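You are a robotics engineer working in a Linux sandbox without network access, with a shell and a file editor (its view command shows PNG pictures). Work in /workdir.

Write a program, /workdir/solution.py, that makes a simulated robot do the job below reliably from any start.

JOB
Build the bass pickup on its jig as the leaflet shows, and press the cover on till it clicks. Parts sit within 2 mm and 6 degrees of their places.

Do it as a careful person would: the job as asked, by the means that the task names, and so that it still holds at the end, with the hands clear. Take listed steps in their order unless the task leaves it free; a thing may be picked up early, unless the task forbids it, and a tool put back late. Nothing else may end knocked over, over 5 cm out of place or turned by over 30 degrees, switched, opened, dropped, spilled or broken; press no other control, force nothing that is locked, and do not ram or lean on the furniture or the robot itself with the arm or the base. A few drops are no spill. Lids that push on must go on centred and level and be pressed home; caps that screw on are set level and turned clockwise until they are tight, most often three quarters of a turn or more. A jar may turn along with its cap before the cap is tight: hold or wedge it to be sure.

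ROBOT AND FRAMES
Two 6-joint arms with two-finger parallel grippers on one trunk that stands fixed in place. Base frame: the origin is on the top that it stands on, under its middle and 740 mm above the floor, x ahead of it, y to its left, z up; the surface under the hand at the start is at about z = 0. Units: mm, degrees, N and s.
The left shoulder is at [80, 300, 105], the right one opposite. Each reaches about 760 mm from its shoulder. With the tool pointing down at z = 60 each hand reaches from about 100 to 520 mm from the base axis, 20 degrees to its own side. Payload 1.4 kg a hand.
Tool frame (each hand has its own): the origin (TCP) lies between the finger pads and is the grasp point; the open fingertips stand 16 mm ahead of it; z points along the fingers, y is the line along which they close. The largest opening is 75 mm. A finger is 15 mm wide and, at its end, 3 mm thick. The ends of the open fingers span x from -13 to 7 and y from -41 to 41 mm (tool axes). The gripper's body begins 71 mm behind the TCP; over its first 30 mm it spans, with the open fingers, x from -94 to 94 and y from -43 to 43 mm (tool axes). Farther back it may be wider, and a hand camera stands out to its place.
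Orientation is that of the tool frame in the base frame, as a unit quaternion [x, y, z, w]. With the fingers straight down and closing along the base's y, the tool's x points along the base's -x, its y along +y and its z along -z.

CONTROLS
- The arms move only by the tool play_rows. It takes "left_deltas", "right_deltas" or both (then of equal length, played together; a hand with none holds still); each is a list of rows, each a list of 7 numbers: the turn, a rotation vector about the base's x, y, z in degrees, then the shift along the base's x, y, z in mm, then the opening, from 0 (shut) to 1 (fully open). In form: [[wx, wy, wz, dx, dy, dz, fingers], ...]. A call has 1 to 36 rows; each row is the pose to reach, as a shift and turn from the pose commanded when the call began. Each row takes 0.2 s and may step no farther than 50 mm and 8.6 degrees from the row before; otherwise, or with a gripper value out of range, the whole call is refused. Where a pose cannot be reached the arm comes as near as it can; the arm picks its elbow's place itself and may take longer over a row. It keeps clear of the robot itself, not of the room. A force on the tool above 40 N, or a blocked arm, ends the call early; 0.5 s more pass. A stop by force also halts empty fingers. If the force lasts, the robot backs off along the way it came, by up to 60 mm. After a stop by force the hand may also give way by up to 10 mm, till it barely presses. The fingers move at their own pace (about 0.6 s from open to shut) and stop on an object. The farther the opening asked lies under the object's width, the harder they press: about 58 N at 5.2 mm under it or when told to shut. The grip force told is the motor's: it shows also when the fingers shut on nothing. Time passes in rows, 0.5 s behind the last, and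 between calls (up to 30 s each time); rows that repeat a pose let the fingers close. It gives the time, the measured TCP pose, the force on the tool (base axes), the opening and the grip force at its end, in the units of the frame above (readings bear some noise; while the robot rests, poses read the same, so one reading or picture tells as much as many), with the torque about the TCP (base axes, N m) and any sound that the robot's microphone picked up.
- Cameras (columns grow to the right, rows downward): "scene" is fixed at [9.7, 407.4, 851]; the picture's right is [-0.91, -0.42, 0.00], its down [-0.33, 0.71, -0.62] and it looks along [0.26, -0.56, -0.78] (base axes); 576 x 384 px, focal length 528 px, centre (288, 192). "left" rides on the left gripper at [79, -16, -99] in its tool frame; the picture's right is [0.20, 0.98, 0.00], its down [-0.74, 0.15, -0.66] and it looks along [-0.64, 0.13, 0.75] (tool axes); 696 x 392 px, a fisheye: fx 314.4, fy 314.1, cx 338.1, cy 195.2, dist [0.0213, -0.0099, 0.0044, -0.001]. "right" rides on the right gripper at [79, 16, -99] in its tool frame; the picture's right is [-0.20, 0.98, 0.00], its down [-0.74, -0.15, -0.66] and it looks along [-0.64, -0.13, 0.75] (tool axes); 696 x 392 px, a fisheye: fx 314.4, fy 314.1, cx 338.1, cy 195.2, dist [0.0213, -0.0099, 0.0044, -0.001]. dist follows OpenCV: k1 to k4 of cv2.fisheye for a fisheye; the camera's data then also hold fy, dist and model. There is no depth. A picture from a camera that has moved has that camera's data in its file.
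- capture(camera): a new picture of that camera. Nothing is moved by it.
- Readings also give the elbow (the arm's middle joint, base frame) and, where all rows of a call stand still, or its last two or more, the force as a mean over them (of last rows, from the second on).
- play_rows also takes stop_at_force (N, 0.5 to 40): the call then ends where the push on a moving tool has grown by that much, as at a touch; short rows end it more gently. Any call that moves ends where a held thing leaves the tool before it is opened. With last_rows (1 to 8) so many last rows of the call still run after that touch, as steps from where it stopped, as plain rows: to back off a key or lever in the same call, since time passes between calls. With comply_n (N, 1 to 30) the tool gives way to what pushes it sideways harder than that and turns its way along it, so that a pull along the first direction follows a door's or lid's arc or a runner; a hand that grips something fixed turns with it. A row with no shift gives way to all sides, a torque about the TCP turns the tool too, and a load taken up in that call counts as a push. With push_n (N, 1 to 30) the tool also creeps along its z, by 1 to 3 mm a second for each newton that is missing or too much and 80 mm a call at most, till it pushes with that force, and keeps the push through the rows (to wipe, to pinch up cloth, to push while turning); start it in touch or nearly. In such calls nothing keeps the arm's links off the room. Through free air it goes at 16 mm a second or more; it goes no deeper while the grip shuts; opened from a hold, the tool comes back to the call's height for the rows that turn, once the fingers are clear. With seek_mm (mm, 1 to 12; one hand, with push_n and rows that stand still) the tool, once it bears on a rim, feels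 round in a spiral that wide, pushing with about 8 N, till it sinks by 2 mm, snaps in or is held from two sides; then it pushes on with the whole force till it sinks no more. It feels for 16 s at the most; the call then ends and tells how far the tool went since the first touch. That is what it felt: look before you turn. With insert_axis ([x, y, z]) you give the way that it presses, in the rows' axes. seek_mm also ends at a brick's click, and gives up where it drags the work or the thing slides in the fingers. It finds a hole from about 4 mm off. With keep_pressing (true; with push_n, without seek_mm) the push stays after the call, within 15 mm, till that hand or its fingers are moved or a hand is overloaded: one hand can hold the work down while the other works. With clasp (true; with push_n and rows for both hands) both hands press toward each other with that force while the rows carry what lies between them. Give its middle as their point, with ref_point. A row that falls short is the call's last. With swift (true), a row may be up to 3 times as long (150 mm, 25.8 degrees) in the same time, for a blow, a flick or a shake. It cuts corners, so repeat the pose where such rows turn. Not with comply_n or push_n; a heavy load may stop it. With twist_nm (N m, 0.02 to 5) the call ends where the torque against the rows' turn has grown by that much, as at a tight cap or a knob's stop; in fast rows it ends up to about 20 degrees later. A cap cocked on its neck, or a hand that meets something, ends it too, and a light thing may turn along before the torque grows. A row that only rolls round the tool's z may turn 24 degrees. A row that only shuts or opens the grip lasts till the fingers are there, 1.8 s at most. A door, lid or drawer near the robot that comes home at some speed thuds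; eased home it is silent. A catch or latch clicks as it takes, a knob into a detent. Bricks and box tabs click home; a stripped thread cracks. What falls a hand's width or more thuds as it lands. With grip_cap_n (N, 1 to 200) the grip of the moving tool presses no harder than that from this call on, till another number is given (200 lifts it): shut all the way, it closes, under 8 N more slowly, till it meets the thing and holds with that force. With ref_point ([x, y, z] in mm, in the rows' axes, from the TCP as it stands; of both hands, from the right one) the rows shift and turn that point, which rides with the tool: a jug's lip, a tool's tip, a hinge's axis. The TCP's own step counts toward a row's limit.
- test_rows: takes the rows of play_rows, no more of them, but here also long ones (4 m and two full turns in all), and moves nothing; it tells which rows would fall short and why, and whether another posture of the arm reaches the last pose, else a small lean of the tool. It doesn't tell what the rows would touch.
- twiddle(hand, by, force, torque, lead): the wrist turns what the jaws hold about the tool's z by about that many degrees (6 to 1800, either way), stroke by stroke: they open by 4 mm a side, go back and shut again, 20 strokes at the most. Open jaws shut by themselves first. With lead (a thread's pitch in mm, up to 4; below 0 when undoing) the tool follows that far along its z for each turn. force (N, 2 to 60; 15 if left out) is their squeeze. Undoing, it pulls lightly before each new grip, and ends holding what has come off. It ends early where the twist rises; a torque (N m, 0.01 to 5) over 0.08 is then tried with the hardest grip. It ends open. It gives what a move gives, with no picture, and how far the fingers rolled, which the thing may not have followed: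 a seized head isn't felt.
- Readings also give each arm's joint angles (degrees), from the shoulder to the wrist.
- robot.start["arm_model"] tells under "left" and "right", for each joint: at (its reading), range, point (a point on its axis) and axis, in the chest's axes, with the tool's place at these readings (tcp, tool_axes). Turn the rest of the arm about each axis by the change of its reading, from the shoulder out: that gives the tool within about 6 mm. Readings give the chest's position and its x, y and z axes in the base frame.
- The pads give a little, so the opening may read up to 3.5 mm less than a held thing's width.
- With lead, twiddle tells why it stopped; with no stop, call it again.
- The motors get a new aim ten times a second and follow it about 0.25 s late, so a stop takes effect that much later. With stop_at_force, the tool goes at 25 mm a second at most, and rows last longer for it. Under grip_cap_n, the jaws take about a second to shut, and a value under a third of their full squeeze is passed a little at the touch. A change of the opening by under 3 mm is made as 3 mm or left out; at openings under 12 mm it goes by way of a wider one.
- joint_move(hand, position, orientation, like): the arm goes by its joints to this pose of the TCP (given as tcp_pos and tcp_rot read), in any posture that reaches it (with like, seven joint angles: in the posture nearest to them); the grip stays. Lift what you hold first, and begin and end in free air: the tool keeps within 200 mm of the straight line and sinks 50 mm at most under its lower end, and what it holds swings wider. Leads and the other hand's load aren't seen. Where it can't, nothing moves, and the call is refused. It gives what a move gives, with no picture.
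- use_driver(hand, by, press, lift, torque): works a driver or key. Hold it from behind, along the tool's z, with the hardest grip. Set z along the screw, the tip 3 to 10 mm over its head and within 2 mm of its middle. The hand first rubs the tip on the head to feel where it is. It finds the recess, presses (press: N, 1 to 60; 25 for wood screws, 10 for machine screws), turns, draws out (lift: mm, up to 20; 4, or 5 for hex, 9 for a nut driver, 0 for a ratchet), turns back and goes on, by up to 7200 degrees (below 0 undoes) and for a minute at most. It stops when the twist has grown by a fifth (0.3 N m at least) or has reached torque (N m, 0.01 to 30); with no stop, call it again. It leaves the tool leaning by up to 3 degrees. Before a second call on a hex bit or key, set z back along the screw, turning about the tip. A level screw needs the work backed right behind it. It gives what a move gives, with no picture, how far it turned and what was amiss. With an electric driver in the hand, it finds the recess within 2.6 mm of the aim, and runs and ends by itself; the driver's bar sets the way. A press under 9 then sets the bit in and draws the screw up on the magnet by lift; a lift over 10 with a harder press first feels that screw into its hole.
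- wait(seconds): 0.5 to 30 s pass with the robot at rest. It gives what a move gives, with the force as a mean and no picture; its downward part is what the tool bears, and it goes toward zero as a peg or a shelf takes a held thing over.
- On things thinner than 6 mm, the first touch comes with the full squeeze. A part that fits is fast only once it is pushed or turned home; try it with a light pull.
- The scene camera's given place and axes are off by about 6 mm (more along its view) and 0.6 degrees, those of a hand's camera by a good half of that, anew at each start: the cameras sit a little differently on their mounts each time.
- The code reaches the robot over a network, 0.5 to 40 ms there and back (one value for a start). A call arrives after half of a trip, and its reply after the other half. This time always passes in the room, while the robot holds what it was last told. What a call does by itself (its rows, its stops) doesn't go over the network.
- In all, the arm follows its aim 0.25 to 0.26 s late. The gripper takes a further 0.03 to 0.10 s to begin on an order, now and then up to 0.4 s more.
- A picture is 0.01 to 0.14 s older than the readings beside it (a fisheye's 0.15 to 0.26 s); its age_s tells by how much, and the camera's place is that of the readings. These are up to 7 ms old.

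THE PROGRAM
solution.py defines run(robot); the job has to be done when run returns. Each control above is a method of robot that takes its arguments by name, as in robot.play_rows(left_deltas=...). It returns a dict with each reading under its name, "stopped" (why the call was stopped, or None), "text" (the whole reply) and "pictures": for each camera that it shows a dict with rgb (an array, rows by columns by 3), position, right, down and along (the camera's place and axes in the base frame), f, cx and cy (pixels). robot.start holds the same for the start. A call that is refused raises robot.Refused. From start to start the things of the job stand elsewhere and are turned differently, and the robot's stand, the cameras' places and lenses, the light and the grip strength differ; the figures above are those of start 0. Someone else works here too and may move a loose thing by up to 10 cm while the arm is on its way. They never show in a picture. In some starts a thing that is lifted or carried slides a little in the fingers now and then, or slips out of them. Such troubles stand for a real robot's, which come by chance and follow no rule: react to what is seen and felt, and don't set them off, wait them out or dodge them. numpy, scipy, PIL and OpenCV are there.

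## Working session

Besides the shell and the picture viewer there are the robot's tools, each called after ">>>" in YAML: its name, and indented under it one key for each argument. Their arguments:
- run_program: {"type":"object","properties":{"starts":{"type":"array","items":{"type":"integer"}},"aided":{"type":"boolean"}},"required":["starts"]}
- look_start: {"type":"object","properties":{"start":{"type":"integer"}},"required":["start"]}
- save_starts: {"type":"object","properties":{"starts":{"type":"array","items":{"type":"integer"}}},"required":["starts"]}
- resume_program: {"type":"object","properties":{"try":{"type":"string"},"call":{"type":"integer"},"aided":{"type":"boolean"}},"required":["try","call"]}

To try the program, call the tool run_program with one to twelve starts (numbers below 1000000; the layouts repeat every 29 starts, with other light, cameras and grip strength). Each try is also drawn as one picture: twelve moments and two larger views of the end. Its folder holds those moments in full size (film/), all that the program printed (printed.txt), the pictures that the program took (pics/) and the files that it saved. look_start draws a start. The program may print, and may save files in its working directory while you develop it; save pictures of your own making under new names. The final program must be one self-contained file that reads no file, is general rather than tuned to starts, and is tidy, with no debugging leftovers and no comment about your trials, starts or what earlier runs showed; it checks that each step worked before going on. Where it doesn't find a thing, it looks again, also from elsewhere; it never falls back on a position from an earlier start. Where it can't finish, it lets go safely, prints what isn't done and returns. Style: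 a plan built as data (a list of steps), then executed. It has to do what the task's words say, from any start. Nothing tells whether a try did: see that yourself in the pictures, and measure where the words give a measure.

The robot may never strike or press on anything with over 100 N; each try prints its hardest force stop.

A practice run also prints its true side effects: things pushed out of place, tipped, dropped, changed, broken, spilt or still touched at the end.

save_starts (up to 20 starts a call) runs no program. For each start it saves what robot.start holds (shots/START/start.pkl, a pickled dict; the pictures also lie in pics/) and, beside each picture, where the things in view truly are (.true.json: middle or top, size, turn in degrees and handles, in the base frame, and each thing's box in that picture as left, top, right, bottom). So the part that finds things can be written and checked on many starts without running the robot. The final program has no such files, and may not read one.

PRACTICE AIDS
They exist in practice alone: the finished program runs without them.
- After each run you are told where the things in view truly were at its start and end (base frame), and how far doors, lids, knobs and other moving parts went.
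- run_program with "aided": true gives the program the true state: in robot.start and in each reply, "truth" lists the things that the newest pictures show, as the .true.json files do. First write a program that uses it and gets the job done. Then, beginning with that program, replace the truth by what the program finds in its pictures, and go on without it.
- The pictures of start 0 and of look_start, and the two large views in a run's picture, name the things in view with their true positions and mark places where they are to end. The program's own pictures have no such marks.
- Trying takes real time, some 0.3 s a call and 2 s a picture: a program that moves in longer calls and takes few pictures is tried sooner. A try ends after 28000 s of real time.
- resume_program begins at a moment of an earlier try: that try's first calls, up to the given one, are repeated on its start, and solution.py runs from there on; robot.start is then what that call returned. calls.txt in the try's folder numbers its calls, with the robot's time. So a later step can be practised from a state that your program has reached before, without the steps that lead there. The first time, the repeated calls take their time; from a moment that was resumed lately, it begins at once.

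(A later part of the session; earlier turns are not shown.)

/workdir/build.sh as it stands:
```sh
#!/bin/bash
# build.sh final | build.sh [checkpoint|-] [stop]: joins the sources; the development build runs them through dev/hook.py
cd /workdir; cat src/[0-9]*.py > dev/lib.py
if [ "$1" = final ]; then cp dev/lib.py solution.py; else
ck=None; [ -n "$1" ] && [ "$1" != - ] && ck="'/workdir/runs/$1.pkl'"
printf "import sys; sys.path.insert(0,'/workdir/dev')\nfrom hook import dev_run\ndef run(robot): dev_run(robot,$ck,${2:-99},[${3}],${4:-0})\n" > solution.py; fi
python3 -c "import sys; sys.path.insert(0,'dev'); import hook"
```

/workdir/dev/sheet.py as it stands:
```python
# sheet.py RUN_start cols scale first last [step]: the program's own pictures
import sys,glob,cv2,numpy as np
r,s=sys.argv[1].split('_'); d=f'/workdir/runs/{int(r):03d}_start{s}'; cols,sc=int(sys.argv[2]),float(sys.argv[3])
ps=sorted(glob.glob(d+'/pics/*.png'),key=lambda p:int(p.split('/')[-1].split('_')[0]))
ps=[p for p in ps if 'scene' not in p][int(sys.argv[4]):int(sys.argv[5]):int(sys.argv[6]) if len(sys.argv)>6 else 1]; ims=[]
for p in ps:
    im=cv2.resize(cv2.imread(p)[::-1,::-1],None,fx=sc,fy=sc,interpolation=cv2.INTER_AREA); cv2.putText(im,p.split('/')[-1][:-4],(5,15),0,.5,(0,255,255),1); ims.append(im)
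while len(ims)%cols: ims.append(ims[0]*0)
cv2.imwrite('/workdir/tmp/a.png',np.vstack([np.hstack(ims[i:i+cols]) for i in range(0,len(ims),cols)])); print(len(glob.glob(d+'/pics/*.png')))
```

>>> run_program:
  starts: [211,212,213,214,215,216,217,218,219,220,221,222]

```text
start 211: the program ran to its end; ended at 751 s after 626 calls; force stops 0; side effects: none; picture: runs/042_start211/film.png
truly, at the start (base frame, mm): brass base plate middle [268.0, 384.0, 21.0], turned -94.0 degrees; alnico bar middle [308.0, 435.0, 18.0], turned -90.0 degrees; wound coil middle [349.0, 43.0, 6.0], turned -30.0 degrees; wound coil middle [107.0, 80.0, 6.0], turned 90.0 degrees; pole piece middle [171.0, 141.0, 11.0], turned -134.0 degrees; pole piece middle [189.0, 182.0, 11.0], turned 25.0 degrees; pole piece middle [209.0, 332.0, 11.0], turned 20.0 degrees; pole piece middle [151.0, 22.0, 11.0], turned 93.0 degrees; pole piece middle [110.0, 153.0, 11.0], turned 25.0 degrees; pole piece middle [246.0, 227.0, 20.0], turned -26.0 degrees; pole piece middle [299.0, -18.0, 11.0], turned -40.0 degrees; pickup cover middle [384.0, 241.0, 11.0], turned -2.0 degrees; red bass body middle [333.0, -424.0, 32.0], turned -90.0 degrees; pickup leaflet middle [582.0, 280.0, 133.0], turned -90.0 degrees; bridge leaflet middle [592.0, -280.0, 133.0], turned -90.0 degrees; bridge bar middle [388.0, -145.0, 5.0], turned -90.0 degrees
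truly, at the end (base frame, mm): brass base plate middle [278.0, 250.0, 29.0], turned 90.0 degrees; wound coil middle [294.0, 250.0, 35.0], turned -90.0 degrees; wound coil middle [264.0, 250.0, 35.0], turned 90.0 degrees; pole piece middle [294.0, 279.0, 34.0], turned -74.0 degrees; pole piece middle [293.0, 241.0, 34.0], turned 56.0 degrees; pole piece middle [293.0, 260.0, 34.0], turned -37.0 degrees; pole piece middle [263.0, 241.0, 34.0], turned 148.0 degrees; pole piece middle [263.0, 222.0, 34.0], turned 36.0 degrees; pole piece middle [293.0, 222.0, 34.0], turned -15.0 degrees; pole piece middle [263.0, 260.0, 34.0], turned -30.0 degrees; pole piece middle [264.0, 279.0, 34.0], turned 6.0 degrees; pickup cover middle [278.0, 250.0, 33.0], turned -90.0 degrees; red bass body middle [333.0, -424.0, 32.0], turned -90.0 degrees; brass saddle middle [208.0, -145.0, 8.0], turned -84.0 degrees; brass saddle middle [268.0, -145.0, 8.0], turned -94.0 degrees; bridge bar middle [388.0, -145.0, 5.0], turned -90.0 degrees
Trying again: the fingers don't get round the pole piece.
The pickup is built and its cover has clicked.

start 212: the program ran to its end; ended at 742 s after 627 calls; force stops 0; side effects: none; picture: runs/042_start212/film.png
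truly, at the start (base frame, mm): brass base plate middle [408.0, 40.0, 21.0], turned 148.0 degrees; alnico bar middle [332.0, 249.0, 8.0], turned -84.0 degrees; wound coil middle [425.0, 26.0, 6.0], turned -35.0 degrees; wound coil middle [401.0, -94.0, 6.0], turned 172.0 degrees; pole piece middle [464.0, -246.0, 11.0], turned -170.0 degrees; pole piece middle [300.0, 56.0, 20.0], turned 79.0 degrees; pole piece middle [300.0, 111.0, 20.0], turned 11.0 degrees; pole piece middle [217.0, -119.0, 11.0], turned 178.0 degrees; pole piece middle [127.0, -186.0, 11.0], turned -152.0 degrees; pole piece middle [349.0, -168.0, 11.0], turned 44.0 degrees; pole piece middle [476.0, -135.0, 11.0], turned 180.0 degrees; pole piece middle [148.0, -2.0, 11.0], turned -105.0 degrees; pickup cover middle [458.0, 220.0, 11.0], turned 23.0 degrees; knurled post nut middle [398.0, -285.0, 5.0], turned 90.0 degrees; knurled post nut middle [458.0, -285.0, 5.0], turned 90.0 degrees; bridge bar middle [438.0, -345.0, 5.0], turned -90.0 degrees
truly, at the end (base frame, mm): brass base plate middle [328.0, 50.0, 29.0], turned 90.0 degrees; wound coil middle [313.0, 49.0, 35.0], turned -90.0 degrees; wound coil middle [343.0, 50.0, 35.0], turned -90.0 degrees; pole piece middle [343.0, 40.0, 34.0], turned 170.0 degrees; pole piece middle [313.0, 40.0, 34.0], turned 73.0 degrees; pole piece middle [313.0, 21.0, 34.0], turned -7.0 degrees; pole piece middle [313.0, 78.0, 34.0], turned -101.0 degrees; pole piece middle [342.0, 21.0, 34.0], turned -127.0 degrees; pole piece middle [343.0, 78.0, 34.0], turned -26.0 degrees; pole piece middle [343.0, 59.0, 34.0], turned -146.0 degrees; pole piece middle [313.0, 59.0, 34.0], turned -163.0 degrees; pickup cover middle [328.0, 50.0, 33.0], turned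 -90.0 degrees; brass saddle middle [258.0, -345.0, 8.0], turned -84.0 degrees; brass saddle middle [318.0, -345.0, 8.0], turned -94.0 degrees; brass saddle middle [258.0, -285.0, 8.0], turned -99.0 degrees; brass saddle middle [318.0, -285.0, 8.0], turned -79.0 degrees
The pickup is built and its cover has clicked.

start 213: the program ran to its end; ended at 732 s after 602 calls; force stops 0; side effects: none; picture: runs/042_start213/film.png
truly, at the start (base frame, mm): brass base plate middle [223.0, 195.0, 12.0], turned -131.0 degrees; alnico bar middle [358.0, 135.0, 18.0], turned -90.0 degrees; wound coil middle [239.0, -46.0, 6.0], turned -177.0 degrees; wound coil middle [451.0, -115.0, 6.0], turned -9.0 degrees; pole piece middle [239.0, 62.0, 11.0], turned 153.0 degrees; pole piece middle [216.0, 9.0, 11.0], turned 42.0 degrees; pole piece middle [454.0, -160.0, 11.0], turned -80.0 degrees; pole piece middle [413.0, -38.0, 11.0], turned 139.0 degrees; pole piece middle [457.0, -219.0, 11.0], turned -15.0 degrees; pole piece middle [302.0, -106.0, 20.0], turned -132.0 degrees; pole piece middle [191.0, -126.0, 11.0], turned -25.0 degrees; pole piece middle [331.0, -230.0, 11.0], turned -167.0 degrees; pickup cover middle [447.0, 122.0, 11.0], turned 58.0 degrees; knurled post nut middle [398.0, -385.0, 5.0], turned 90.0 degrees; knurled post nut middle [458.0, -385.0, 5.0], turned 90.0 degrees; brass saddle middle [318.0, -385.0, 8.0], turned -79.0 degrees
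truly, at the end (base frame, mm): brass base plate middle [328.0, -50.0, 29.0], turned 90.0 degrees; wound coil middle [343.0, -50.0, 35.0], turned -90.0 degrees; wound coil middle [312.0, -50.0, 35.0], turned 90.0 degrees; pole piece middle [343.0, -21.0, 34.0], turned -160.0 degrees; pole piece middle [343.0, -40.0, 34.0], turned 12.0 degrees; pole piece middle [313.0, -41.0, 34.0], turned -53.0 degrees; pole piece middle [343.0, -78.0, 34.0], turned 145.0 degrees; pole piece middle [312.0, -79.0, 34.0], turned 3.0 degrees; pole piece middle [343.0, -59.0, 34.0], turned -124.0 degrees; pole piece middle [313.0, -22.0, 34.0], turned -39.0 degrees; pole piece middle [313.0, -60.0, 34.0], turned -146.0 degrees; pickup cover middle [328.0, -50.0, 33.0], turned -90.0 degrees; brass saddle middle [258.0, -445.0, 8.0], turned -84.0 degrees; brass saddle middle [258.0, -385.0, 8.0], turned -99.0 degrees; brass saddle middle [318.0, -445.0, 8.0], turned -94.0 degrees; brass saddle middle [318.0, -385.0, 8.0], turned -79.0 degrees
The pickup is built and its cover has clicked.

start 214: the program ran to its end; ended at 902 s after 744 calls; force stops 0; side effects: none; picture: runs/042_start214/film.png
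truly, at the start (base frame, mm): brass base plate middle [216.0, 356.0, 12.0], turned -102.0 degrees; alnico bar middle [341.0, 393.0, 8.0], turned -90.0 degrees; wound coil middle [397.0, 59.0, 6.0], turned 63.0 degrees; wound coil middle [427.0, -64.0, 6.0], turned -145.0 degrees; pole piece middle [417.0, 274.0, 11.0], turned 31.0 degrees; pole piece middle [221.0, 139.0, 11.0], turned -152.0 degrees; pole piece middle [244.0, 190.0, 11.0], turned 151.0 degrees; pole piece middle [407.0, 167.0, 11.0], turned -180.0 degrees; pole piece middle [310.0, 107.0, 5.0], turned -180.0 degrees; pole piece middle [441.0, 203.0, 11.0], turned -123.0 degrees; pole piece middle [154.0, 66.0, 11.0], turned 162.0 degrees; pole piece middle [208.0, 227.0, 11.0], turned -38.0 degrees; pickup cover middle [422.0, 441.0, 11.0], turned -73.0 degrees; bridge bar middle [438.0, -195.0, 5.0], turned -90.0 degrees; brass saddle middle [318.0, -195.0, 8.0], turned -94.0 degrees; red bass body middle [383.0, -474.0, 32.0], turned -90.0 degrees
truly, at the end (base frame, mm): brass base plate middle [328.0, 200.0, 29.0], turned 90.0 degrees; wound coil middle [343.0, 201.0, 35.0], turned 90.0 degrees; wound coil middle [313.0, 200.0, 35.0], turned -90.0 degrees; pole piece middle [343.0, 210.0, 34.0], turned 11.0 degrees; pole piece middle [313.0, 172.0, 34.0], turned -108.0 degrees; pole piece middle [344.0, 229.0, 34.0], turned 170.0 degrees; pole piece middle [343.0, 172.0, 34.0], turned -176.0 degrees; pole piece middle [314.0, 229.0, 34.0], turned -74.0 degrees; pole piece middle [343.0, 191.0, 34.0], turned -123.0 degrees; pole piece middle [313.0, 210.0, 34.0], turned -123.0 degrees; pole piece middle [313.0, 191.0, 34.0], turned -36.0 degrees; pickup cover middle [328.0, 200.0,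 33.0], turned -90.0 degrees; red bass body middle [383.0, -474.0, 32.0], turned -90.0 degrees; brass saddle middle [258.0, -195.0, 8.0], turned -84.0 degrees; brass saddle middle [318.0, -195.0, 8.0], turned -94.0 degrees; brass saddle middle [258.0, -135.0, 8.0], turned -99.0 degrees
Trying again: the pole piece isn't where it was.
The pickup is built and its cover has clicked.

start 215: the program ran to its end; ended at 715 s after 686 calls; force stops 0; side effects: none; picture: runs/042_start215/film.png
truly, at the start (base frame, mm): brass base plate middle [249.0, 471.0, 21.0], turned -111.0 degrees; alnico bar middle [358.0, 485.0, 18.0], turned -90.0 degrees; wound coil middle [468.0, 226.0, 6.0], turned -9.0 degrees; wound coil middle [422.0, 328.0, 6.0], turned 114.0 degrees; pole piece middle [214.0, 368.0, 11.0], turned 118.0 degrees; pole piece middle [234.0, 239.0, 11.0], turned -2.0 degrees; pole piece middle [334.0, 406.0, 11.0], turned -11.0 degrees; pole piece middle [427.0, 406.0, 11.0], turned -95.0 degrees; pole piece middle [238.0, 274.0, 11.0], turned 174.0 degrees; pole piece middle [185.0, 223.0, 11.0], turned 127.0 degrees; pole piece middle [544.0, 67.0, 11.0], turned -88.0 degrees; pole piece middle [459.0, 169.0, 11.0], turned -78.0 degrees; pickup cover middle [441.0, 508.0, 11.0], turned -94.0 degrees; red bass body middle [383.0, -374.0, 32.0], turned -90.0 degrees; bridge bar middle [438.0, -95.0, 5.0], turned -90.0 degrees; pickup leaflet middle [642.0, 315.0, 133.0], turned -90.0 degrees
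truly, at the end (base frame, mm): brass base plate middle [328.0, 300.0, 29.0], turned 90.0 degrees; wound coil middle [313.0, 300.0, 35.0], turned -90.0 degrees; wound coil middle [343.0, 301.0, 35.0], turned 90.0 degrees; pole piece middle [343.0, 329.0, 34.0], turned 102.0 degrees; pole piece middle [313.0, 272.0, 34.0], turned 19.0 degrees; pole piece middle [343.0, 291.0, 34.0], turned -32.0 degrees; pole piece middle [343.0, 310.0, 34.0], turned -113.0 degrees; pole piece middle [343.0, 272.0, 34.0], turned 169.0 degrees; pole piece middle [313.0, 291.0, 34.0], turned 127.0 degrees; pole piece middle [313.0, 329.0, 34.0], turned -100.0 degrees; pole piece middle [313.0, 310.0, 34.0], turned -67.0 degrees; pickup cover middle [328.0, 300.0, 33.0], turned 90.0 degrees; red bass body middle [383.0, -374.0, 32.0], turned -90.0 degrees; brass saddle middle [258.0, -95.0, 8.0], turned -84.0 degrees; brass saddle middle [258.0, -35.0, 8.0], turned -99.0 degrees
The pickup is built and its cover has clicked.

start 216: the program ran to its end; ended at 719 s after 650 calls; force stops 0; side effects: none; picture: runs/042_start216/film.png
truly, at the start (base frame, mm): brass base plate middle [388.0, 88.0, 15.0], turned 95.0 degrees; alnico bar middle [358.0, 335.0, 18.0], turned -90.0 degrees; wound coil middle [483.0, 241.0, 6.0], turned -82.0 degrees; wound coil middle [383.0, -134.0, 6.0], turned 177.0 degrees; pole piece middle [283.0, 253.0, 11.0], turned -38.0 degrees; pole piece middle [214.0, -79.0, 11.0], turned 88.0 degrees; pole piece middle [237.0, -146.0, 11.0], turned 150.0 degrees; pole piece middle [262.0, 71.0, 11.0], turned 42.0 degrees; pole piece middle [271.0, 159.0, 11.0], turned 43.0 degrees; pole piece middle [235.0, 134.0, 11.0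], turned -63.0 degrees; pole piece middle [394.0, 206.0, 11.0], turned 83.0 degrees; pole piece middle [190.0, 129.0, 11.0], turned 97.0 degrees; pickup cover middle [208.0, 241.0, 11.0], turned -52.0 degrees; bridge bar middle [438.0, -245.0, 5.0], turned -90.0 degrees; brass saddle middle [318.0, -245.0, 8.0], turned -94.0 degrees; knurled post nut middle [398.0, -185.0, 5.0], turned 90.0 degrees
truly, at the end (base frame, mm): brass base plate middle [328.0, 150.0, 29.0], turned 90.0 degrees; wound coil middle [313.0, 150.0, 35.0], turned -90.0 degrees; wound coil middle [343.0, 151.0, 35.0], turned 90.0 degrees; pole piece middle [312.0, 179.0, 34.0], turned -58.0 degrees; pole piece middle [343.0, 160.0, 34.0], turned 141.0 degrees; pole piece middle [343.0, 179.0, 34.0], turned 114.0 degrees; pole piece middle [343.0, 122.0, 34.0], turned 53.0 degrees; pole piece middle [313.0, 122.0, 34.0], turned 80.0 degrees; pole piece middle [313.0, 141.0, 34.0], turned -54.0 degrees; pole piece middle [313.0, 160.0, 34.0], turned 61.0 degrees; pole piece middle [343.0, 141.0, 34.0], turned 137.0 degrees; pickup cover middle [328.0, 150.0, 33.0], turned -90.0 degrees; red bass body middle [383.0, -524.0, 32.0], turned -90.0 degrees; brass saddle middle [258.0, -245.0, 8.0], turned -84.0 degrees; brass saddle middle [318.0, -245.0, 8.0], turned -94.0 degrees; brass saddle middle [318.0, -185.0, 8.0], turned -79.0 degrees
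Trying again: the coil isn't where it was.
The pickup is built and its cover has clicked.

start 217: the program ran to its end; ended at 808 s after 641 calls; force stops 0; side effects: none; picture: runs/042_start217/film.png
truly, at the start (base frame, mm): brass base plate middle [185.0, -90.0, 16.0], turned 111.0 degrees; alnico bar middle [358.0, 135.0, 18.0], turned -90.0 degrees; wound coil middle [186.0, -153.0, 6.0], turned -148.0 degrees; wound coil middle [481.0, 22.0, 6.0], turned 83.0 degrees; pole piece middle [389.0, -149.0, 11.0], turned -148.0 degrees; pole piece middle [383.0, -266.0, 11.0], turned -13.0 degrees; pole piece middle [399.0, -51.0, 11.0], turned 18.0 degrees; pole piece middle [425.0, 24.0, 11.0], turned -11.0 degrees; pole piece middle [347.0, -158.0, 11.0], turned -118.0 degrees; pole piece middle [357.0, -39.0, 20.0], turned -21.0 degrees; pole piece middle [472.0, -322.0, 11.0], turned 61.0 degrees; pickup cover middle [197.0, 148.0, 11.0], turned 115.0 degrees; knurled post nut middle [398.0, -385.0, 5.0], turned 90.0 degrees; brass saddle middle [318.0, -385.0, 8.0], turned -79.0 degrees; bridge bar middle [438.0, -445.0, 5.0], turned -90.0 degrees; brass saddle middle [258.0, -385.0, 8.0], turned -99.0 degrees
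truly, at the end (base frame, mm): brass base plate middle [328.0, -50.0, 29.0], turned 90.0 degrees; wound coil middle [313.0, -50.0, 35.0], turned -90.0 degrees; wound coil middle [342.0, -50.0, 35.0], turned 90.0 degrees; pole piece middle [342.0, -78.0, 34.0], turned -131.0 degrees; pole piece middle [343.0, -59.0, 34.0], turned 26.0 degrees; pole piece middle [313.0, -59.0, 34.0], turned 11.0 degrees; pole piece middle [313.0, -21.0, 34.0], turned 61.0 degrees; pole piece middle [343.0, -21.0, 34.0], turned 7.0 degrees; pole piece middle [313.0, -40.0, 34.0], turned -101.0 degrees; pole piece middle [312.0, -78.0, 34.0], turned -22.0 degrees; pole piece middle [343.0, -40.0, 34.0], turned 157.0 degrees; pickup cover middle [328.0, -50.0, 33.0], turned 90.0 degrees; brass saddle middle [258.0, -445.0, 8.0], turned -84.0 degrees; brass saddle middle [258.0, -385.0, 8.0], turned -99.0 degrees; brass saddle middle [318.0, -445.0, 8.0], turned -94.0 degrees; brass saddle middle [318.0, -385.0, 8.0], turned -79.0 degrees
Trying again: the right arm stopped (stopped in row 5 (right hand): the held thing left the tool; the commanded pose is now the measured one).
Trying again: the pole piece isn't where it was.
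The pickup is built and its cover has clicked.

start 218: the program ran to its end; ended at 702 s after 585 calls; force stops 0; side effects: none; picture: runs/042_start218/film.png
truly, at the start (base frame, mm): brass base plate middle [245.0, 246.0, 14.0], turned -24.0 degrees; alnico bar middle [333.0, 393.0, 8.0], turned -82.0 degrees; wound coil middle [383.0, -27.0, 6.0], turned -43.0 degrees; wound coil middle [421.0, 120.0, 6.0], turned 89.0 degrees; pole piece middle [113.0, 26.0, 11.0], turned -36.0 degrees; pole piece middle [513.0, 224.0, 11.0], turned 161.0 degrees; pole piece middle [142.0, -57.0, 11.0], turned 125.0 degrees; pole piece middle [430.0, -106.0, 11.0], turned -174.0 degrees; pole piece middle [105.0, 85.0, 11.0], turned -6.0 degrees; pole piece middle [459.0, -50.0, 11.0], turned -22.0 degrees; pole piece middle [276.0, 149.0, 11.0], turned -99.0 degrees; pole piece middle [492.0, 117.0, 11.0], turned 83.0 degrees; pickup cover middle [366.0, 500.0, 11.0], turned -173.0 degrees; bridge bar middle [438.0, -195.0, 5.0], turned -90.0 degrees; brass saddle middle [318.0, -195.0, 8.0], turned -94.0 degrees; red bass body middle [383.0, -474.0, 32.0], turned -90.0 degrees
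truly, at the end (base frame, mm): brass base plate middle [328.0, 200.0, 29.0], turned -90.0 degrees; wound coil middle [343.0, 200.0, 35.0], turned -90.0 degrees; wound coil middle [313.0, 200.0, 35.0], turned 90.0 degrees; pole piece middle [343.0, 191.0, 34.0], turned 31.0 degrees; pole piece middle [313.0, 210.0, 34.0], turned -132.0 degrees; pole piece middle [343.0, 229.0, 34.0], turned -169.0 degrees; pole piece middle [343.0, 209.0, 34.0], turned -116.0 degrees; pole piece middle [313.0, 229.0, 34.0], turned 51.0 degrees; pole piece middle [343.0, 171.0, 34.0], turned 1.0 degrees; pole piece middle [313.0, 172.0, 34.0], turned -86.0 degrees; pole piece middle [313.0, 191.0, 34.0], turned 142.0 degrees; pickup cover middle [328.0, 200.0, 33.0], turned 89.0 degrees; red bass body middle [383.0, -474.0, 32.0], turned -90.0 degrees; brass saddle middle [318.0, -195.0, 8.0], turned -94.0 degrees; bridge bar middle [438.0, -195.0, 5.0], turned -90.0 degrees; knurled post nut middle [398.0, -135.0, 5.0], turned 90.0 degrees
Trying again: the fingers don't get round the pole piece.
The pickup is built and its cover has clicked.

start 219: the program ran to its end; ended at 994 s after 737 calls; force stops 0; side effects: none; picture: runs/042_start219/film.png
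truly, at the start (base frame, mm): brass base plate middle [230.0, 191.0, 12.0], turned 61.0 degrees; alnico bar middle [358.0, 135.0, 18.0], turned -90.0 degrees; wound coil middle [417.0, -74.0, 6.0], turned -97.0 degrees; wound coil middle [128.0, -147.0, 6.0], turned 105.0 degrees; pole piece middle [474.0, -128.0, 11.0], turned -108.0 degrees; pole piece middle [447.0, -166.0, 11.0], turned -143.0 degrees; pole piece middle [464.0, 41.0, 11.0], turned 21.0 degrees; pole piece middle [349.0, -216.0, 11.0], turned -97.0 degrees; pole piece middle [516.0, 47.0, 11.0], turned -142.0 degrees; pole piece middle [445.0, -204.0, 11.0], turned 63.0 degrees; pickup cover middle [182.0, -36.0, 11.0], turned -175.0 degrees; knurled post nut middle [398.0, -385.0, 5.0], turned 90.0 degrees; knurled post nut middle [458.0, -385.0, 5.0], turned 90.0 degrees; brass saddle middle [318.0, -385.0, 8.0], turned -79.0 degrees; bridge bar middle [438.0, -445.0, 5.0], turned -90.0 degrees; brass saddle middle [258.0, -385.0, 8.0], turned -99.0 degrees
truly, at the end (base frame, mm): brass base plate middle [328.0, -50.0, 29.0], turned 90.0 degrees; alnico bar middle [327.0, -50.0, 26.0], turned -90.0 degrees; wound coil middle [313.0, -50.0, 35.0], turned -90.0 degrees; wound coil middle [343.0, -49.0, 35.0], turned 90.0 degrees; pole piece middle [313.0, -21.0, 34.0], turned -139.0 degrees; pole piece middle [343.0, -78.0, 34.0], turned -131.0 degrees; pole piece middle [313.0, -59.0, 34.0], turned 8.0 degrees; pole piece middle [313.0, -40.0, 34.0], turned 56.0 degrees; pole piece middle [313.0, -78.0, 34.0], turned -79.0 degrees; pole piece middle [343.0, -40.0, 34.0], turned -106.0 degrees; pole piece middle [343.0, -59.0, 34.0], turned 99.0 degrees; pickup cover middle [328.0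, -50.0, 33.0], turned -90.0 degrees; brass saddle middle [258.0, -445.0, 8.0], turned -84.0 degrees; brass saddle middle [258.0, -385.0, 8.0], turned -99.0 degrees; brass saddle middle [318.0, -445.0, 8.0], turned -94.0 degrees; brass saddle middle [318.0, -385.0, 8.0], turned -79.0 degrees
Trying again: the left arm stopped (stopped in row 11 (left hand): the held thing left the tool; the commanded pose is now the measured one).
Trying again: the fingers don't get round the base plate.
Trying again: the right arm stopped (stopped in row 1 (right hand): the held thing left the tool; the commanded pose is now the measured one).
Trying again: the fingers don't get round the base plate.
Trying again: the fingers have missed the base plate.
Trying again: no hand gets at the base plate.
Trying again: the fingers have missed the base plate.
Trying again: the fingers don't get round the pole piece.
The pickup is built and its cover has clicked.

start 220: the program ran to its end; ended at 820 s after 642 calls; force stops 0; side effects: none; picture: runs/042_start220/film.png
truly, at the start (base frame, mm): brass base plate middle [312.0, 389.0, 9.0], turned -101.0 degrees; alnico bar middle [234.0, 397.0, 8.0], turned -87.0 degrees; wound coil middle [156.0, 100.0, 6.0], turned 15.0 degrees; wound coil middle [306.0, 45.0, 6.0], turned -21.0 degrees; pole piece middle [128.0, 268.0, 11.0], turned 163.0 degrees; pole piece middle [392.0, -6.0, 11.0], turned 178.0 degrees; pole piece middle [301.0, -19.0, 11.0], turned 160.0 degrees; pole piece middle [131.0, 159.0, 11.0], turned -38.0 degrees; pole piece middle [391.0, 101.0, 11.0], turned 90.0 degrees; pole piece middle [237.0, 293.0, 5.0], turned -177.0 degrees; pole piece middle [116.0, 28.0, 11.0], turned 71.0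 degrees; pickup cover middle [329.0, 227.0, 11.0], turned 26.0 degrees; bridge leaflet middle [542.0, -330.0, 133.0], turned -90.0 degrees; bridge bar middle [338.0, -195.0, 5.0], turned -90.0 degrees; pickup leaflet middle [542.0, 200.0, 133.0], turned -90.0 degrees; knurled post nut middle [358.0, -135.0, 5.0], turned 90.0 degrees
truly, at the end (base frame, mm): brass base plate middle [228.0, 200.0, 29.0], turned 90.0 degrees; wound coil middle [213.0, 200.0, 35.0], turned -90.0 degrees; pole piece middle [243.0, 191.0, 34.0], turned 150.0 degrees; pole piece middle [213.0, 191.0, 34.0], turned -132.0 degrees; pole piece middle [213.0, 210.0, 34.0], turned 175.0 degrees; pole piece middle [242.0, 172.0, 34.0], turned -38.0 degrees; pole piece middle [243.0, 210.0, 34.0], turned 141.0 degrees; pole piece middle [213.0, 172.0, 34.0], turned 83.0 degrees; pole piece middle [213.0, 229.0, 34.0], turned -41.0 degrees; pole piece middle [242.0, 229.0, 34.0], turned 136.0 degrees; pickup cover middle [228.0, 200.0, 33.0], turned -90.0 degrees; red bass body middle [283.0, -474.0, 32.0], turned -90.0 degrees; bridge bar middle [338.0, -195.0, 5.0], turned -90.0 degrees; brass saddle middle [158.0, -135.0, 8.0], turned -99.0 degrees; brass saddle middle [218.0, -135.0, 8.0], turned -79.0 degrees; bridge leaflet middle [542.0, -330.0, 133.0], turned -90.0 degrees
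Trying again: the fingers have missed the pole piece.
The pickup is built and its cover has clicked.

start 221: the program ran to its end; ended at 732 s after 621 calls; force stops 0; side effects: none; picture: runs/042_start221/film.png
truly, at the start (base frame, mm): brass base plate middle [247.0, 212.0, 19.0], turned 120.0 degrees; alnico bar middle [336.0, 141.0, 8.0], turned -98.0 degrees; wound coil middle [126.0, -139.0, 6.0], turned -75.0 degrees; wound coil middle [386.0, -222.0, 6.0], turned 33.0 degrees; pole piece middle [374.0, -299.0, 11.0], turned -176.0 degrees; pole piece middle [166.0, -335.0, 11.0], turned 22.0 degrees; pole piece middle [400.0, 55.0, 11.0], turned 167.0 degrees; pole piece middle [257.0, -71.0, 11.0], turned 105.0 degrees; pickup cover middle [424.0, -1.0, 11.0], turned -174.0 degrees; knurled post nut middle [398.0, -385.0, 5.0], turned 90.0 degrees; knurled post nut middle [458.0, -385.0, 5.0], turned 90.0 degrees; brass saddle middle [318.0, -385.0, 8.0], turned -79.0 degrees; bridge bar middle [438.0, -445.0, 5.0], turned -90.0 degrees; brass saddle middle [258.0, -385.0, 8.0], turned -99.0 degrees; brass saddle middle [318.0, -445.0, 8.0], turned -94.0 degrees; brass saddle middle [258.0, -445.0, 8.0], turned -84.0 degrees
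truly, at the end (base frame, mm): brass base plate middle [328.0, -50.0, 29.0], turned 90.0 degrees; alnico bar middle [327.0, -49.0, 26.0], turned 90.0 degrees; wound coil middle [342.0, -50.0, 35.0], turned -90.0 degrees; wound coil middle [312.0, -50.0, 35.0], turned 90.0 degrees; pole piece middle [343.0, -40.0, 34.0], turned -136.0 degrees; pole piece middle [312.0, -60.0, 34.0], turned 53.0 degrees; pole piece middle [343.0, -21.0, 34.0], turned 27.0 degrees; pole piece middle [343.0, -78.0, 34.0], turned 175.0 degrees; pole piece middle [312.0, -79.0, 34.0], turned 104.0 degrees; pole piece middle [313.0, -40.0, 34.0], turned -168.0 degrees; pole piece middle [313.0, -21.0, 34.0], turned 139.0 degrees; pickup cover middle [328.0, -50.0, 33.0], turned -90.0 degrees; brass saddle middle [258.0, -445.0, 8.0], turned -84.0 degrees; brass saddle middle [258.0, -385.0, 8.0], turned -99.0 degrees; brass saddle middle [318.0, -445.0, 8.0], turned -94.0 degrees; brass saddle middle [318.0, -385.0, 8.0], turned -79.0 degrees
The pickup is built and its cover has clicked.

start 222: the program ran to its end; ended at 457 s after 354 calls; force stops 0; side effects: none; picture: runs/042_start222/film.png
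truly, at the start (base frame, mm): brass base plate middle [170.0, 179.0, 9.0], turned -1.0 degrees; alnico bar middle [358.0, 235.0, 18.0], turned -90.0 degrees; wound coil middle [176.0, -113.0, 6.0], turned -105.0 degrees; wound coil middle [203.0, 103.0, 6.0], turned 28.0 degrees; pole piece middle [301.0, 24.0, 20.0], turned -101.0 degrees; pole piece middle [175.0, 50.0, 11.0], turned -4.0 degrees; pole piece middle [321.0, -182.0, 11.0], turned 130.0 degrees; pole piece middle [412.0, 30.0, 11.0], turned 51.0 degrees; pole piece middle [191.0, -30.0, 11.0], turned -8.0 degrees; pole piece middle [500.0, -206.0, 11.0], turned 85.0 degrees; pole piece middle [396.0, -143.0, 11.0], turned 167.0 degrees; pole piece middle [279.0, -250.0, 11.0], turned 1.0 degrees; pickup cover middle [421.0, -64.0, 11.0], turned 59.0 degrees; knurled post nut middle [398.0, -285.0, 5.0], turned 90.0 degrees; knurled post nut middle [458.0, -285.0, 5.0], turned 90.0 degrees; bridge bar middle [438.0, -345.0, 5.0], turned -90.0 degrees
truly, at the end (base frame, mm): brass base plate middle [290.0, 58.0, 21.0], turned -90.0 degrees; alnico bar middle [358.0, 235.0, 18.0], turned -90.0 degrees; wound coil middle [176.0, -113.0, 6.0], turned -105.0 degrees; wound coil middle [203.0, 103.0, 6.0], turned 28.0 degrees; pole piece middle [251.0, 60.0, 11.0], turned -105.0 degrees; pole piece middle [175.0, 50.0, 11.0], turned -4.0 degrees; pole piece middle [321.0, -182.0, 11.0], turned 130.0 degrees; pole piece middle [412.0, 30.0, 11.0], turned 51.0 degrees; pole piece middle [191.0, -30.0, 11.0], turned -8.0 degrees; pole piece middle [500.0, -206.0, 11.0], turned 85.0 degrees; pole piece middle [396.0, -143.0, 11.0], turned 167.0 degrees; pole piece middle [279.0, -250.0, 11.0], turned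 1.0 degrees; pickup cover middle [421.0, -64.0, 11.0], turned 59.0 degrees; brass saddle middle [258.0, -345.0, 8.0], turned -84.0 degrees; brass saddle middle [318.0, -345.0, 8.0], turned -94.0 degrees; brass saddle middle [258.0, -285.0, 8.0], turned -99.0 degrees
Trying again: the left arm stopped (stopped in row 20 (left hand): the held thing left the tool; the commanded pose is now the measured one).
Trying again: the fingers have missed the base plate.
Trying again: the fingers have missed the base plate.
Trying again: the fingers have missed the base plate.
Trying again: the fingers don't get round the base plate.
Trying again: something is in the way of the right hand.
Trying again: the fingers don't get round the base plate.
Trying again: the fingers don't get round the base plate.
Trying again: the fingers don't get round the base plate.
Trying again: something is in the way of the right hand.
Trying again: something is in the way of the right hand.
Trying again: something is in the way of the left hand.
Stopped, as it didn't work in several attempts. Not done: set the base plate on the jig's pins; lay the bar between the studs; set the first coil on its posts; set the second coil on its posts; put in pole piece 1; put in pole piece 2; put in pole piece 3; put in pole piece 4; put in pole piece 5; put in pole piece 6; put in pole piece 7; put in pole piece 8; set the cover on; press the cover till it clicks; take the hands clear.
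```

```bash
cd /workdir; ls runs/042_start222/pics/*.png | wc -l; ls runs/042_start222/pics/*.png | xargs -n1 basename | tr '\n' ' '; head -c 600 runs/042_start222/calls.txt; python3 dev/sheet.py 42_222 4 0.5 26 58
```

```text
68
000_left.png 000_right.png 000_scene.png 001_left.png 003_left.png 006_left.png 008_left.png 011_left.png 013_left.png 016_left.png 018_left.png 021_left.png 023_left.png 026_left.png 028_right.png 031_right.png 033_right.png 036_right.png 038_right.png 041_right.png 043_right.png 046_right.png 052_left.png 062_left.png 066_left.png 069_left.png 089_left.png 094_left.png 105_left.png 110_left.png 117_left.png 121_left.png 126_left.png 137_left.png 145_left.png 148_left.png 153_left.png 163_left.png 173_left.png 177_left.png 181_left.png 193_left.png 203_left.png 207_left.png 211_left.png 221_left.png 227_left.png 233_right.png 248_right.png 254_right.png 259_right.png 272_right.png 279_right.png 285_left.png 296_left.png 302_left.png 307_left.png 317_left.png 324_left.png 329_right.png 341_right.png 347_right.png 351_right.png 363_right.png 369_right.png 375_left.png 388_left.png 394_left.png 1 0.1 s capture
2 3.1 s play_rows
3 3.2 s capture
4 6.5 s play_rows
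5 6.5 s capture
6 9.4 s play_rows
7 9.4 s capture
8 12.5 s play_rows
9 12.5 s capture
10 15.8 s play_rows
11 15.8 s capture
12 18.8 s play_rows
13 18.8 s capture
14 21.7 s play_rows
15 21.7 s capture
16 24.6 s play_rows
17 24.6 s capture
18 28.1 s play_rows
19 28.1 s capture
20 31.4 s play_rows
21 31.4 s capture
22 33.6 s play_rows
23 33.6 s capture
24 36.8 s play_rows
25 36.8 s capture
26 39.7 s play_rows
27 39.7 s capture
28 42.6 s play_rows
29 42.6 s capture
30 46.4 s play_rows
31 46.5 s capture
32 49.6 s play_rows
33 49.6 68
```

View /workdir/tmp/a.png

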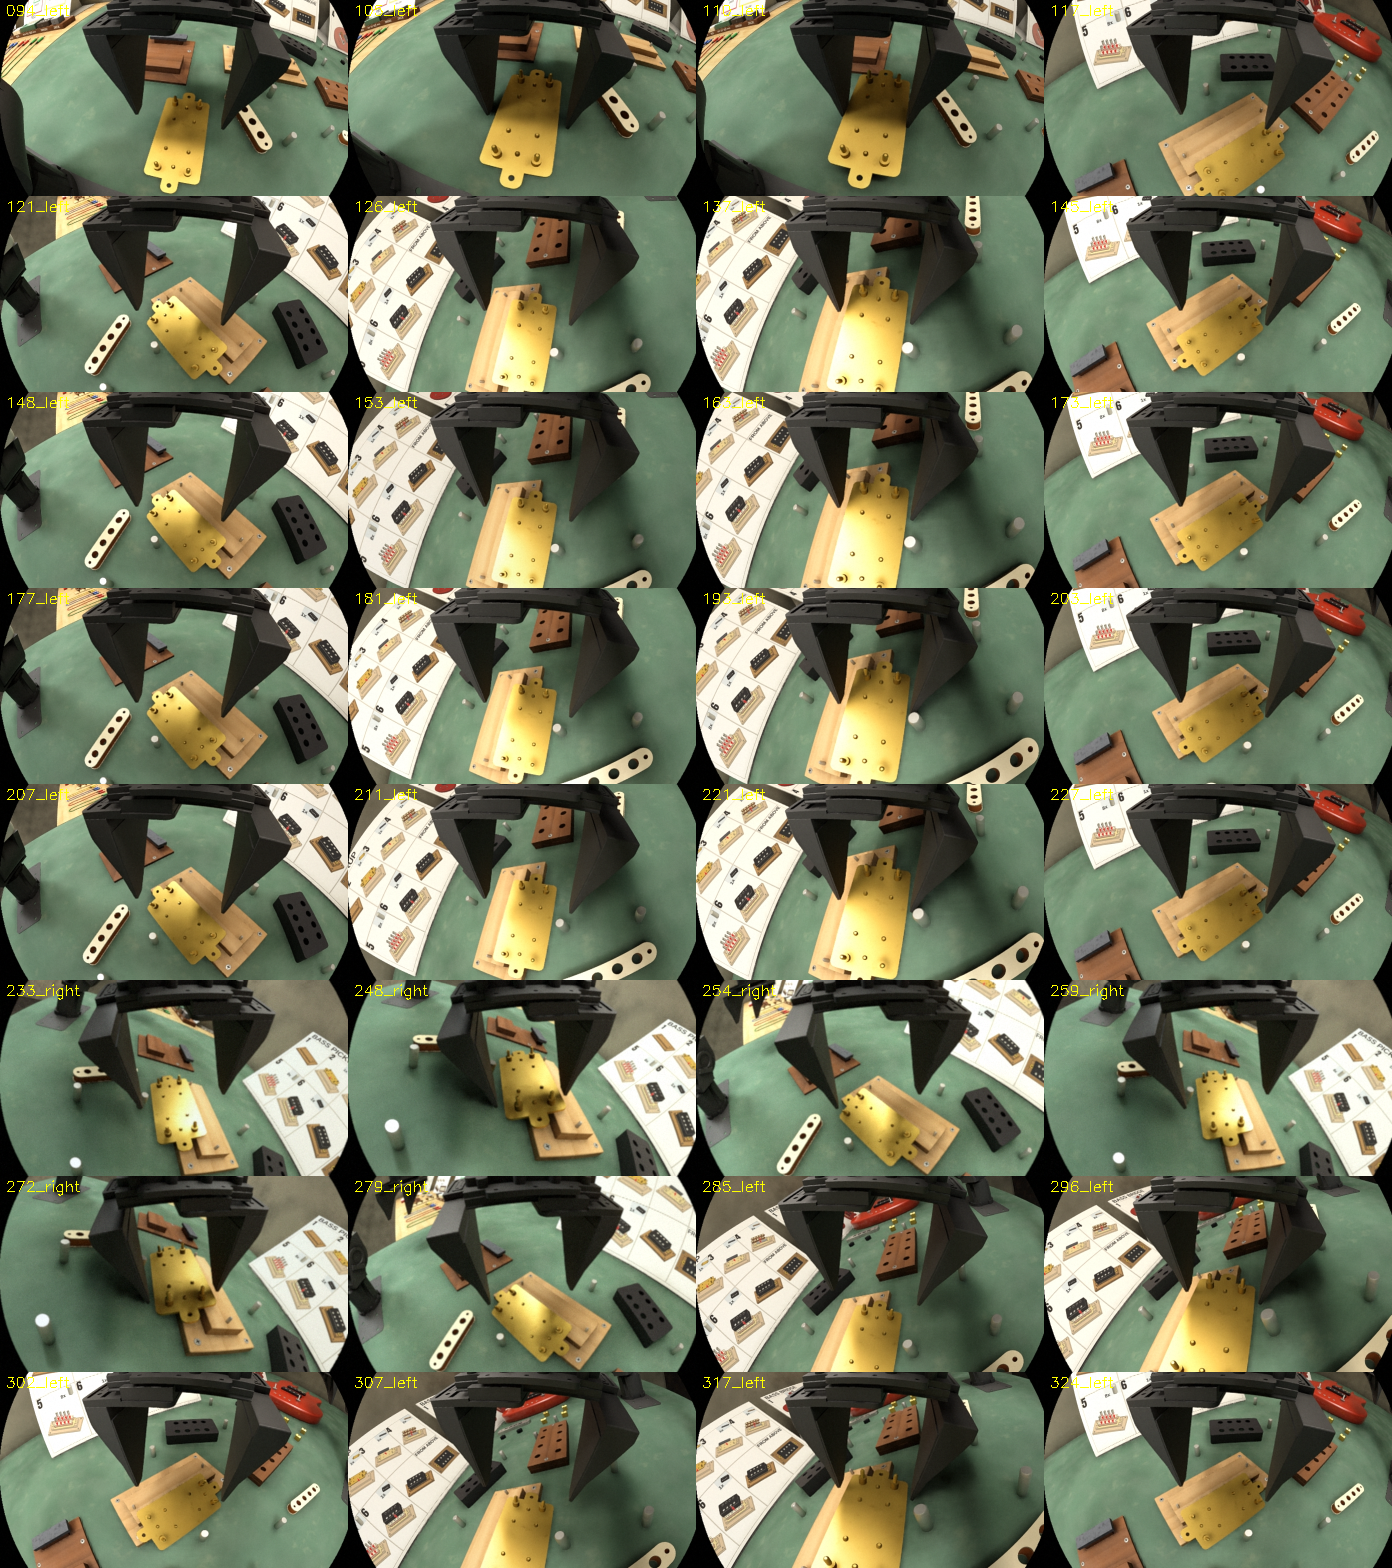

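```bash
cd /workdir; ./build.sh - 3; python3 dev/sheet.py 42_219 4 0.5 22 54
```

```text
133
```

View /workdir/tmp/a.png

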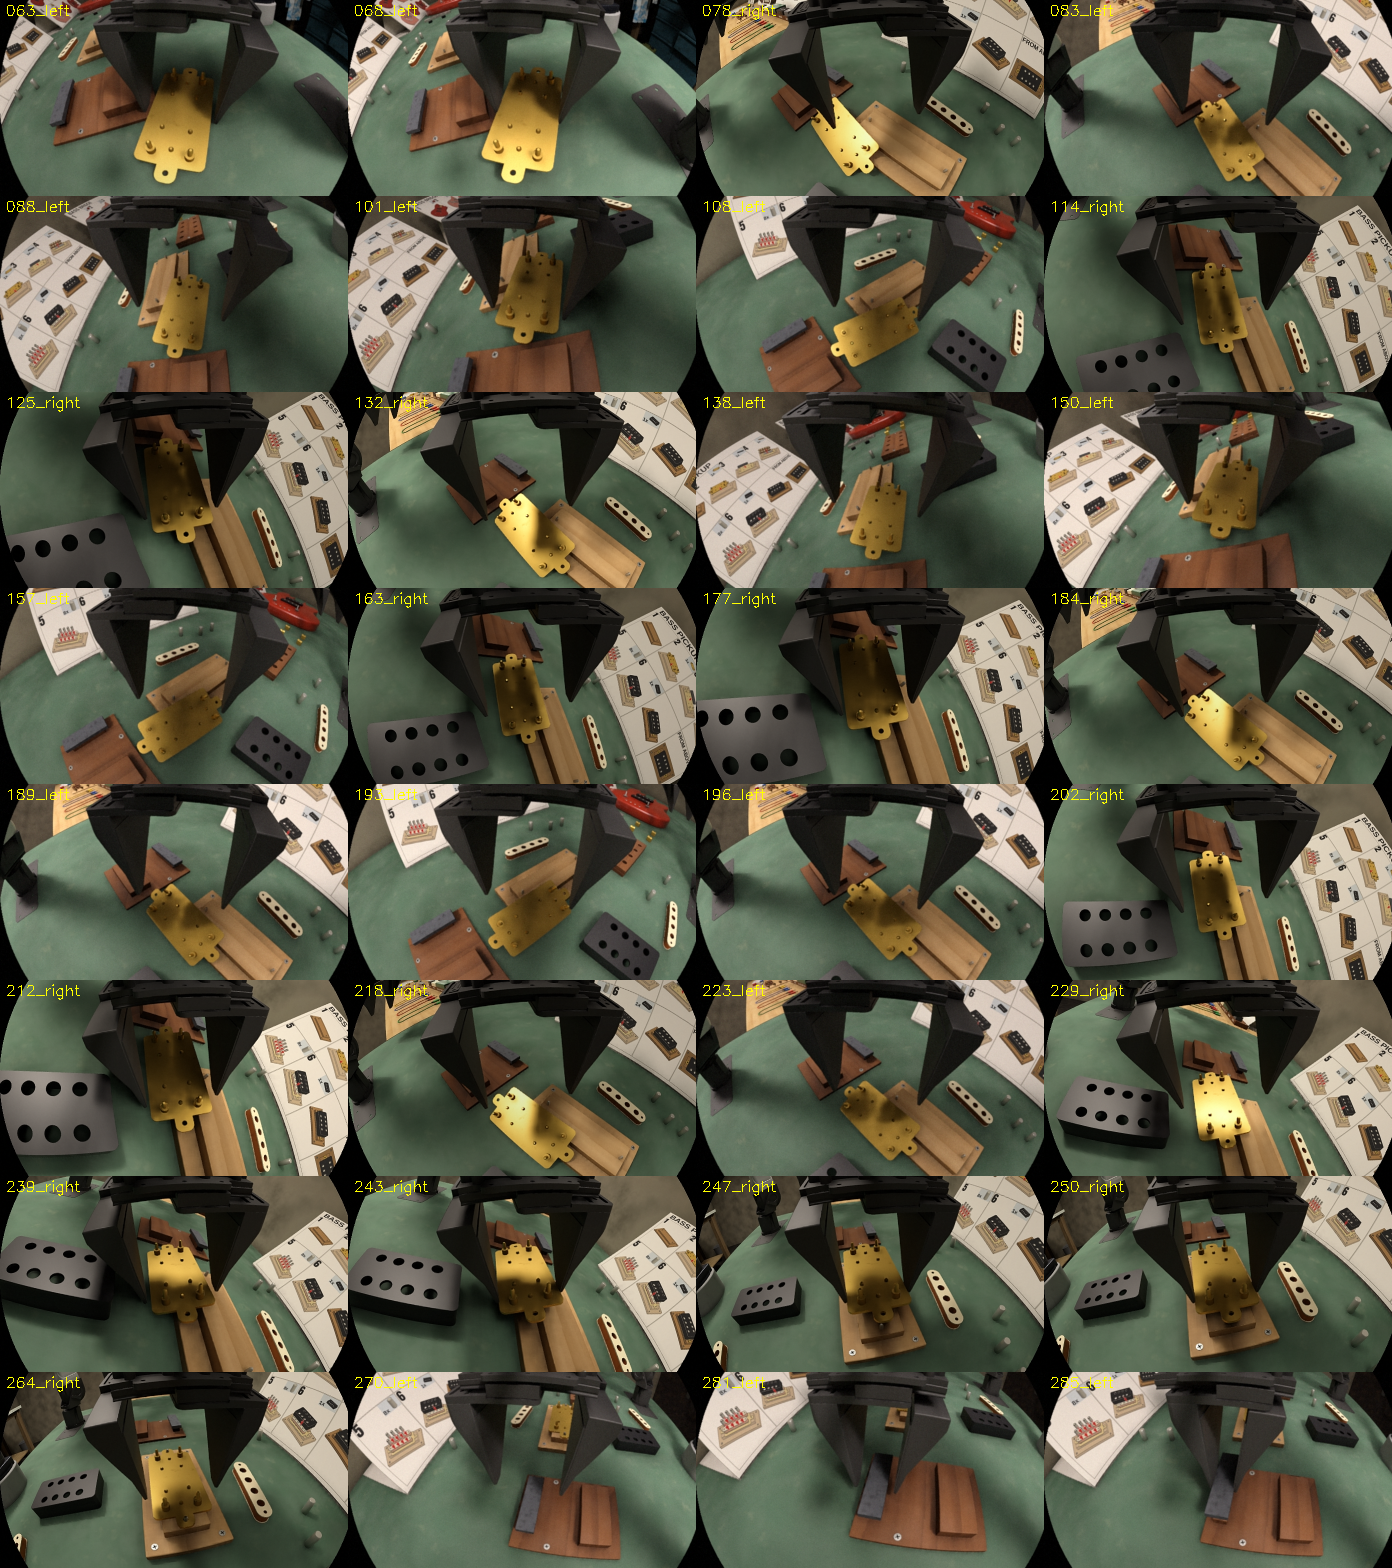

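>>> run_program:
  starts: [222,219]
  aided: true

```text
start 222: the program ran to its end; ended at 142 s after 117 calls; force stops 0; side effects: none; picture: runs/043_start222/film.png
truly, at the start (base frame, mm): brass base plate middle [170.0, 179.0, 9.0], turned -1.0 degrees; alnico bar middle [358.0, 235.0, 18.0], turned -90.0 degrees; wound coil middle [176.0, -113.0, 6.0], turned -105.0 degrees; wound coil middle [203.0, 103.0, 6.0], turned 28.0 degrees; pole piece middle [301.0, 24.0, 20.0], turned -101.0 degrees; pole piece middle [175.0, 50.0, 11.0], turned -4.0 degrees; pole piece middle [321.0, -182.0, 11.0], turned 130.0 degrees; pole piece middle [412.0, 30.0, 11.0], turned 51.0 degrees; pole piece middle [191.0, -30.0, 11.0], turned -8.0 degrees; pole piece middle [500.0, -206.0, 11.0], turned 85.0 degrees; pole piece middle [396.0, -143.0, 11.0], turned 167.0 degrees; pole piece middle [279.0, -250.0, 11.0], turned 1.0 degrees; pickup cover middle [421.0, -64.0, 11.0], turned 59.0 degrees; knurled post nut middle [398.0, -285.0, 5.0], turned 90.0 degrees; knurled post nut middle [458.0, -285.0, 5.0], turned 90.0 degrees; bridge bar middle [438.0, -345.0, 5.0], turned -90.0 degrees
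truly, at the end (base frame, mm): brass base plate middle [328.0, 50.0, 29.0], turned -90.0 degrees; alnico bar middle [358.0, 235.0, 18.0], turned -90.0 degrees; wound coil middle [176.0, -113.0, 6.0], turned -105.0 degrees; wound coil middle [203.0, 103.0, 6.0], turned 28.0 degrees; pole piece middle [252.0, 60.0, 11.0], turned -97.0 degrees; pole piece middle [175.0, 50.0, 11.0], turned -4.0 degrees; pole piece middle [321.0, -182.0, 11.0], turned 130.0 degrees; pole piece middle [412.0, 30.0, 11.0], turned 51.0 degrees; pole piece middle [191.0, -30.0, 11.0], turned -8.0 degrees; pole piece middle [500.0, -206.0, 11.0], turned 85.0 degrees; pole piece middle [396.0, -143.0, 11.0], turned 167.0 degrees; pole piece middle [279.0, -250.0, 11.0], turned 1.0 degrees; pickup cover middle [421.0, -64.0, 11.0], turned 59.0 degrees; brass saddle middle [258.0, -345.0, 8.0], turned -84.0 degrees; brass saddle middle [318.0, -345.0, 8.0], turned -94.0 degrees; brass saddle middle [258.0, -285.0, 8.0], turned -99.0 degrees
117 The pickup is built and its cover has clicked.

start 219: the program ran to its end; ended at 105 s after 78 calls; force stops 0; side effects: none; picture: runs/043_start219/film.png
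truly, at the start (base frame, mm): brass base plate middle [230.0, 191.0, 12.0], turned 61.0 degrees; alnico bar middle [358.0, 135.0, 18.0], turned -90.0 degrees; wound coil middle [417.0, -74.0, 6.0], turned -97.0 degrees; wound coil middle [128.0, -147.0, 6.0], turned 105.0 degrees; pole piece middle [474.0, -128.0, 11.0], turned -108.0 degrees; pole piece middle [447.0, -166.0, 11.0], turned -143.0 degrees; pole piece middle [464.0, 41.0, 11.0], turned 21.0 degrees; pole piece middle [349.0, -216.0, 11.0], turned -97.0 degrees; pole piece middle [516.0, 47.0, 11.0], turned -142.0 degrees; pole piece middle [445.0, -204.0, 11.0], turned 63.0 degrees; pickup cover middle [182.0, -36.0, 11.0], turned -175.0 degrees; knurled post nut middle [398.0, -385.0, 5.0], turned 90.0 degrees; knurled post nut middle [458.0, -385.0, 5.0], turned 90.0 degrees; brass saddle middle [318.0, -385.0, 8.0], turned -79.0 degrees; bridge bar middle [438.0, -445.0, 5.0], turned -90.0 degrees; brass saddle middle [258.0, -385.0, 8.0], turned -99.0 degrees
truly, at the end (base frame, mm): brass base plate middle [328.0, -50.0, 29.0], turned 90.0 degrees; alnico bar middle [358.0, 135.0, 18.0], turned -90.0 degrees; wound coil middle [417.0, -74.0, 6.0], turned -97.0 degrees; wound coil middle [128.0, -147.0, 6.0], turned 105.0 degrees; pole piece middle [474.0, -128.0, 11.0], turned -108.0 degrees; pole piece middle [188.0, -162.0, 11.0], turned 19.0 degrees; pole piece middle [464.0, 41.0, 11.0], turned 21.0 degrees; pole piece middle [349.0, -216.0, 11.0], turned -97.0 degrees; pole piece middle [516.0, 47.0, 11.0], turned -142.0 degrees; pole piece middle [170.0, -242.0, 11.0], turned 117.0 degrees; pole piece middle [445.0, -204.0, 11.0], turned 63.0 degrees; pickup cover middle [182.0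, -36.0, 11.0], turned -175.0 degrees; brass saddle middle [258.0, -445.0, 8.0], turned -84.0 degrees; brass saddle middle [258.0, -385.0, 8.0], turned -99.0 degrees; brass saddle middle [318.0, -445.0, 8.0], turned -94.0 degrees; brass saddle middle [318.0, -385.0, 8.0], turned -79.0 degrees
78 The pickup is built and its cover has clicked.
```

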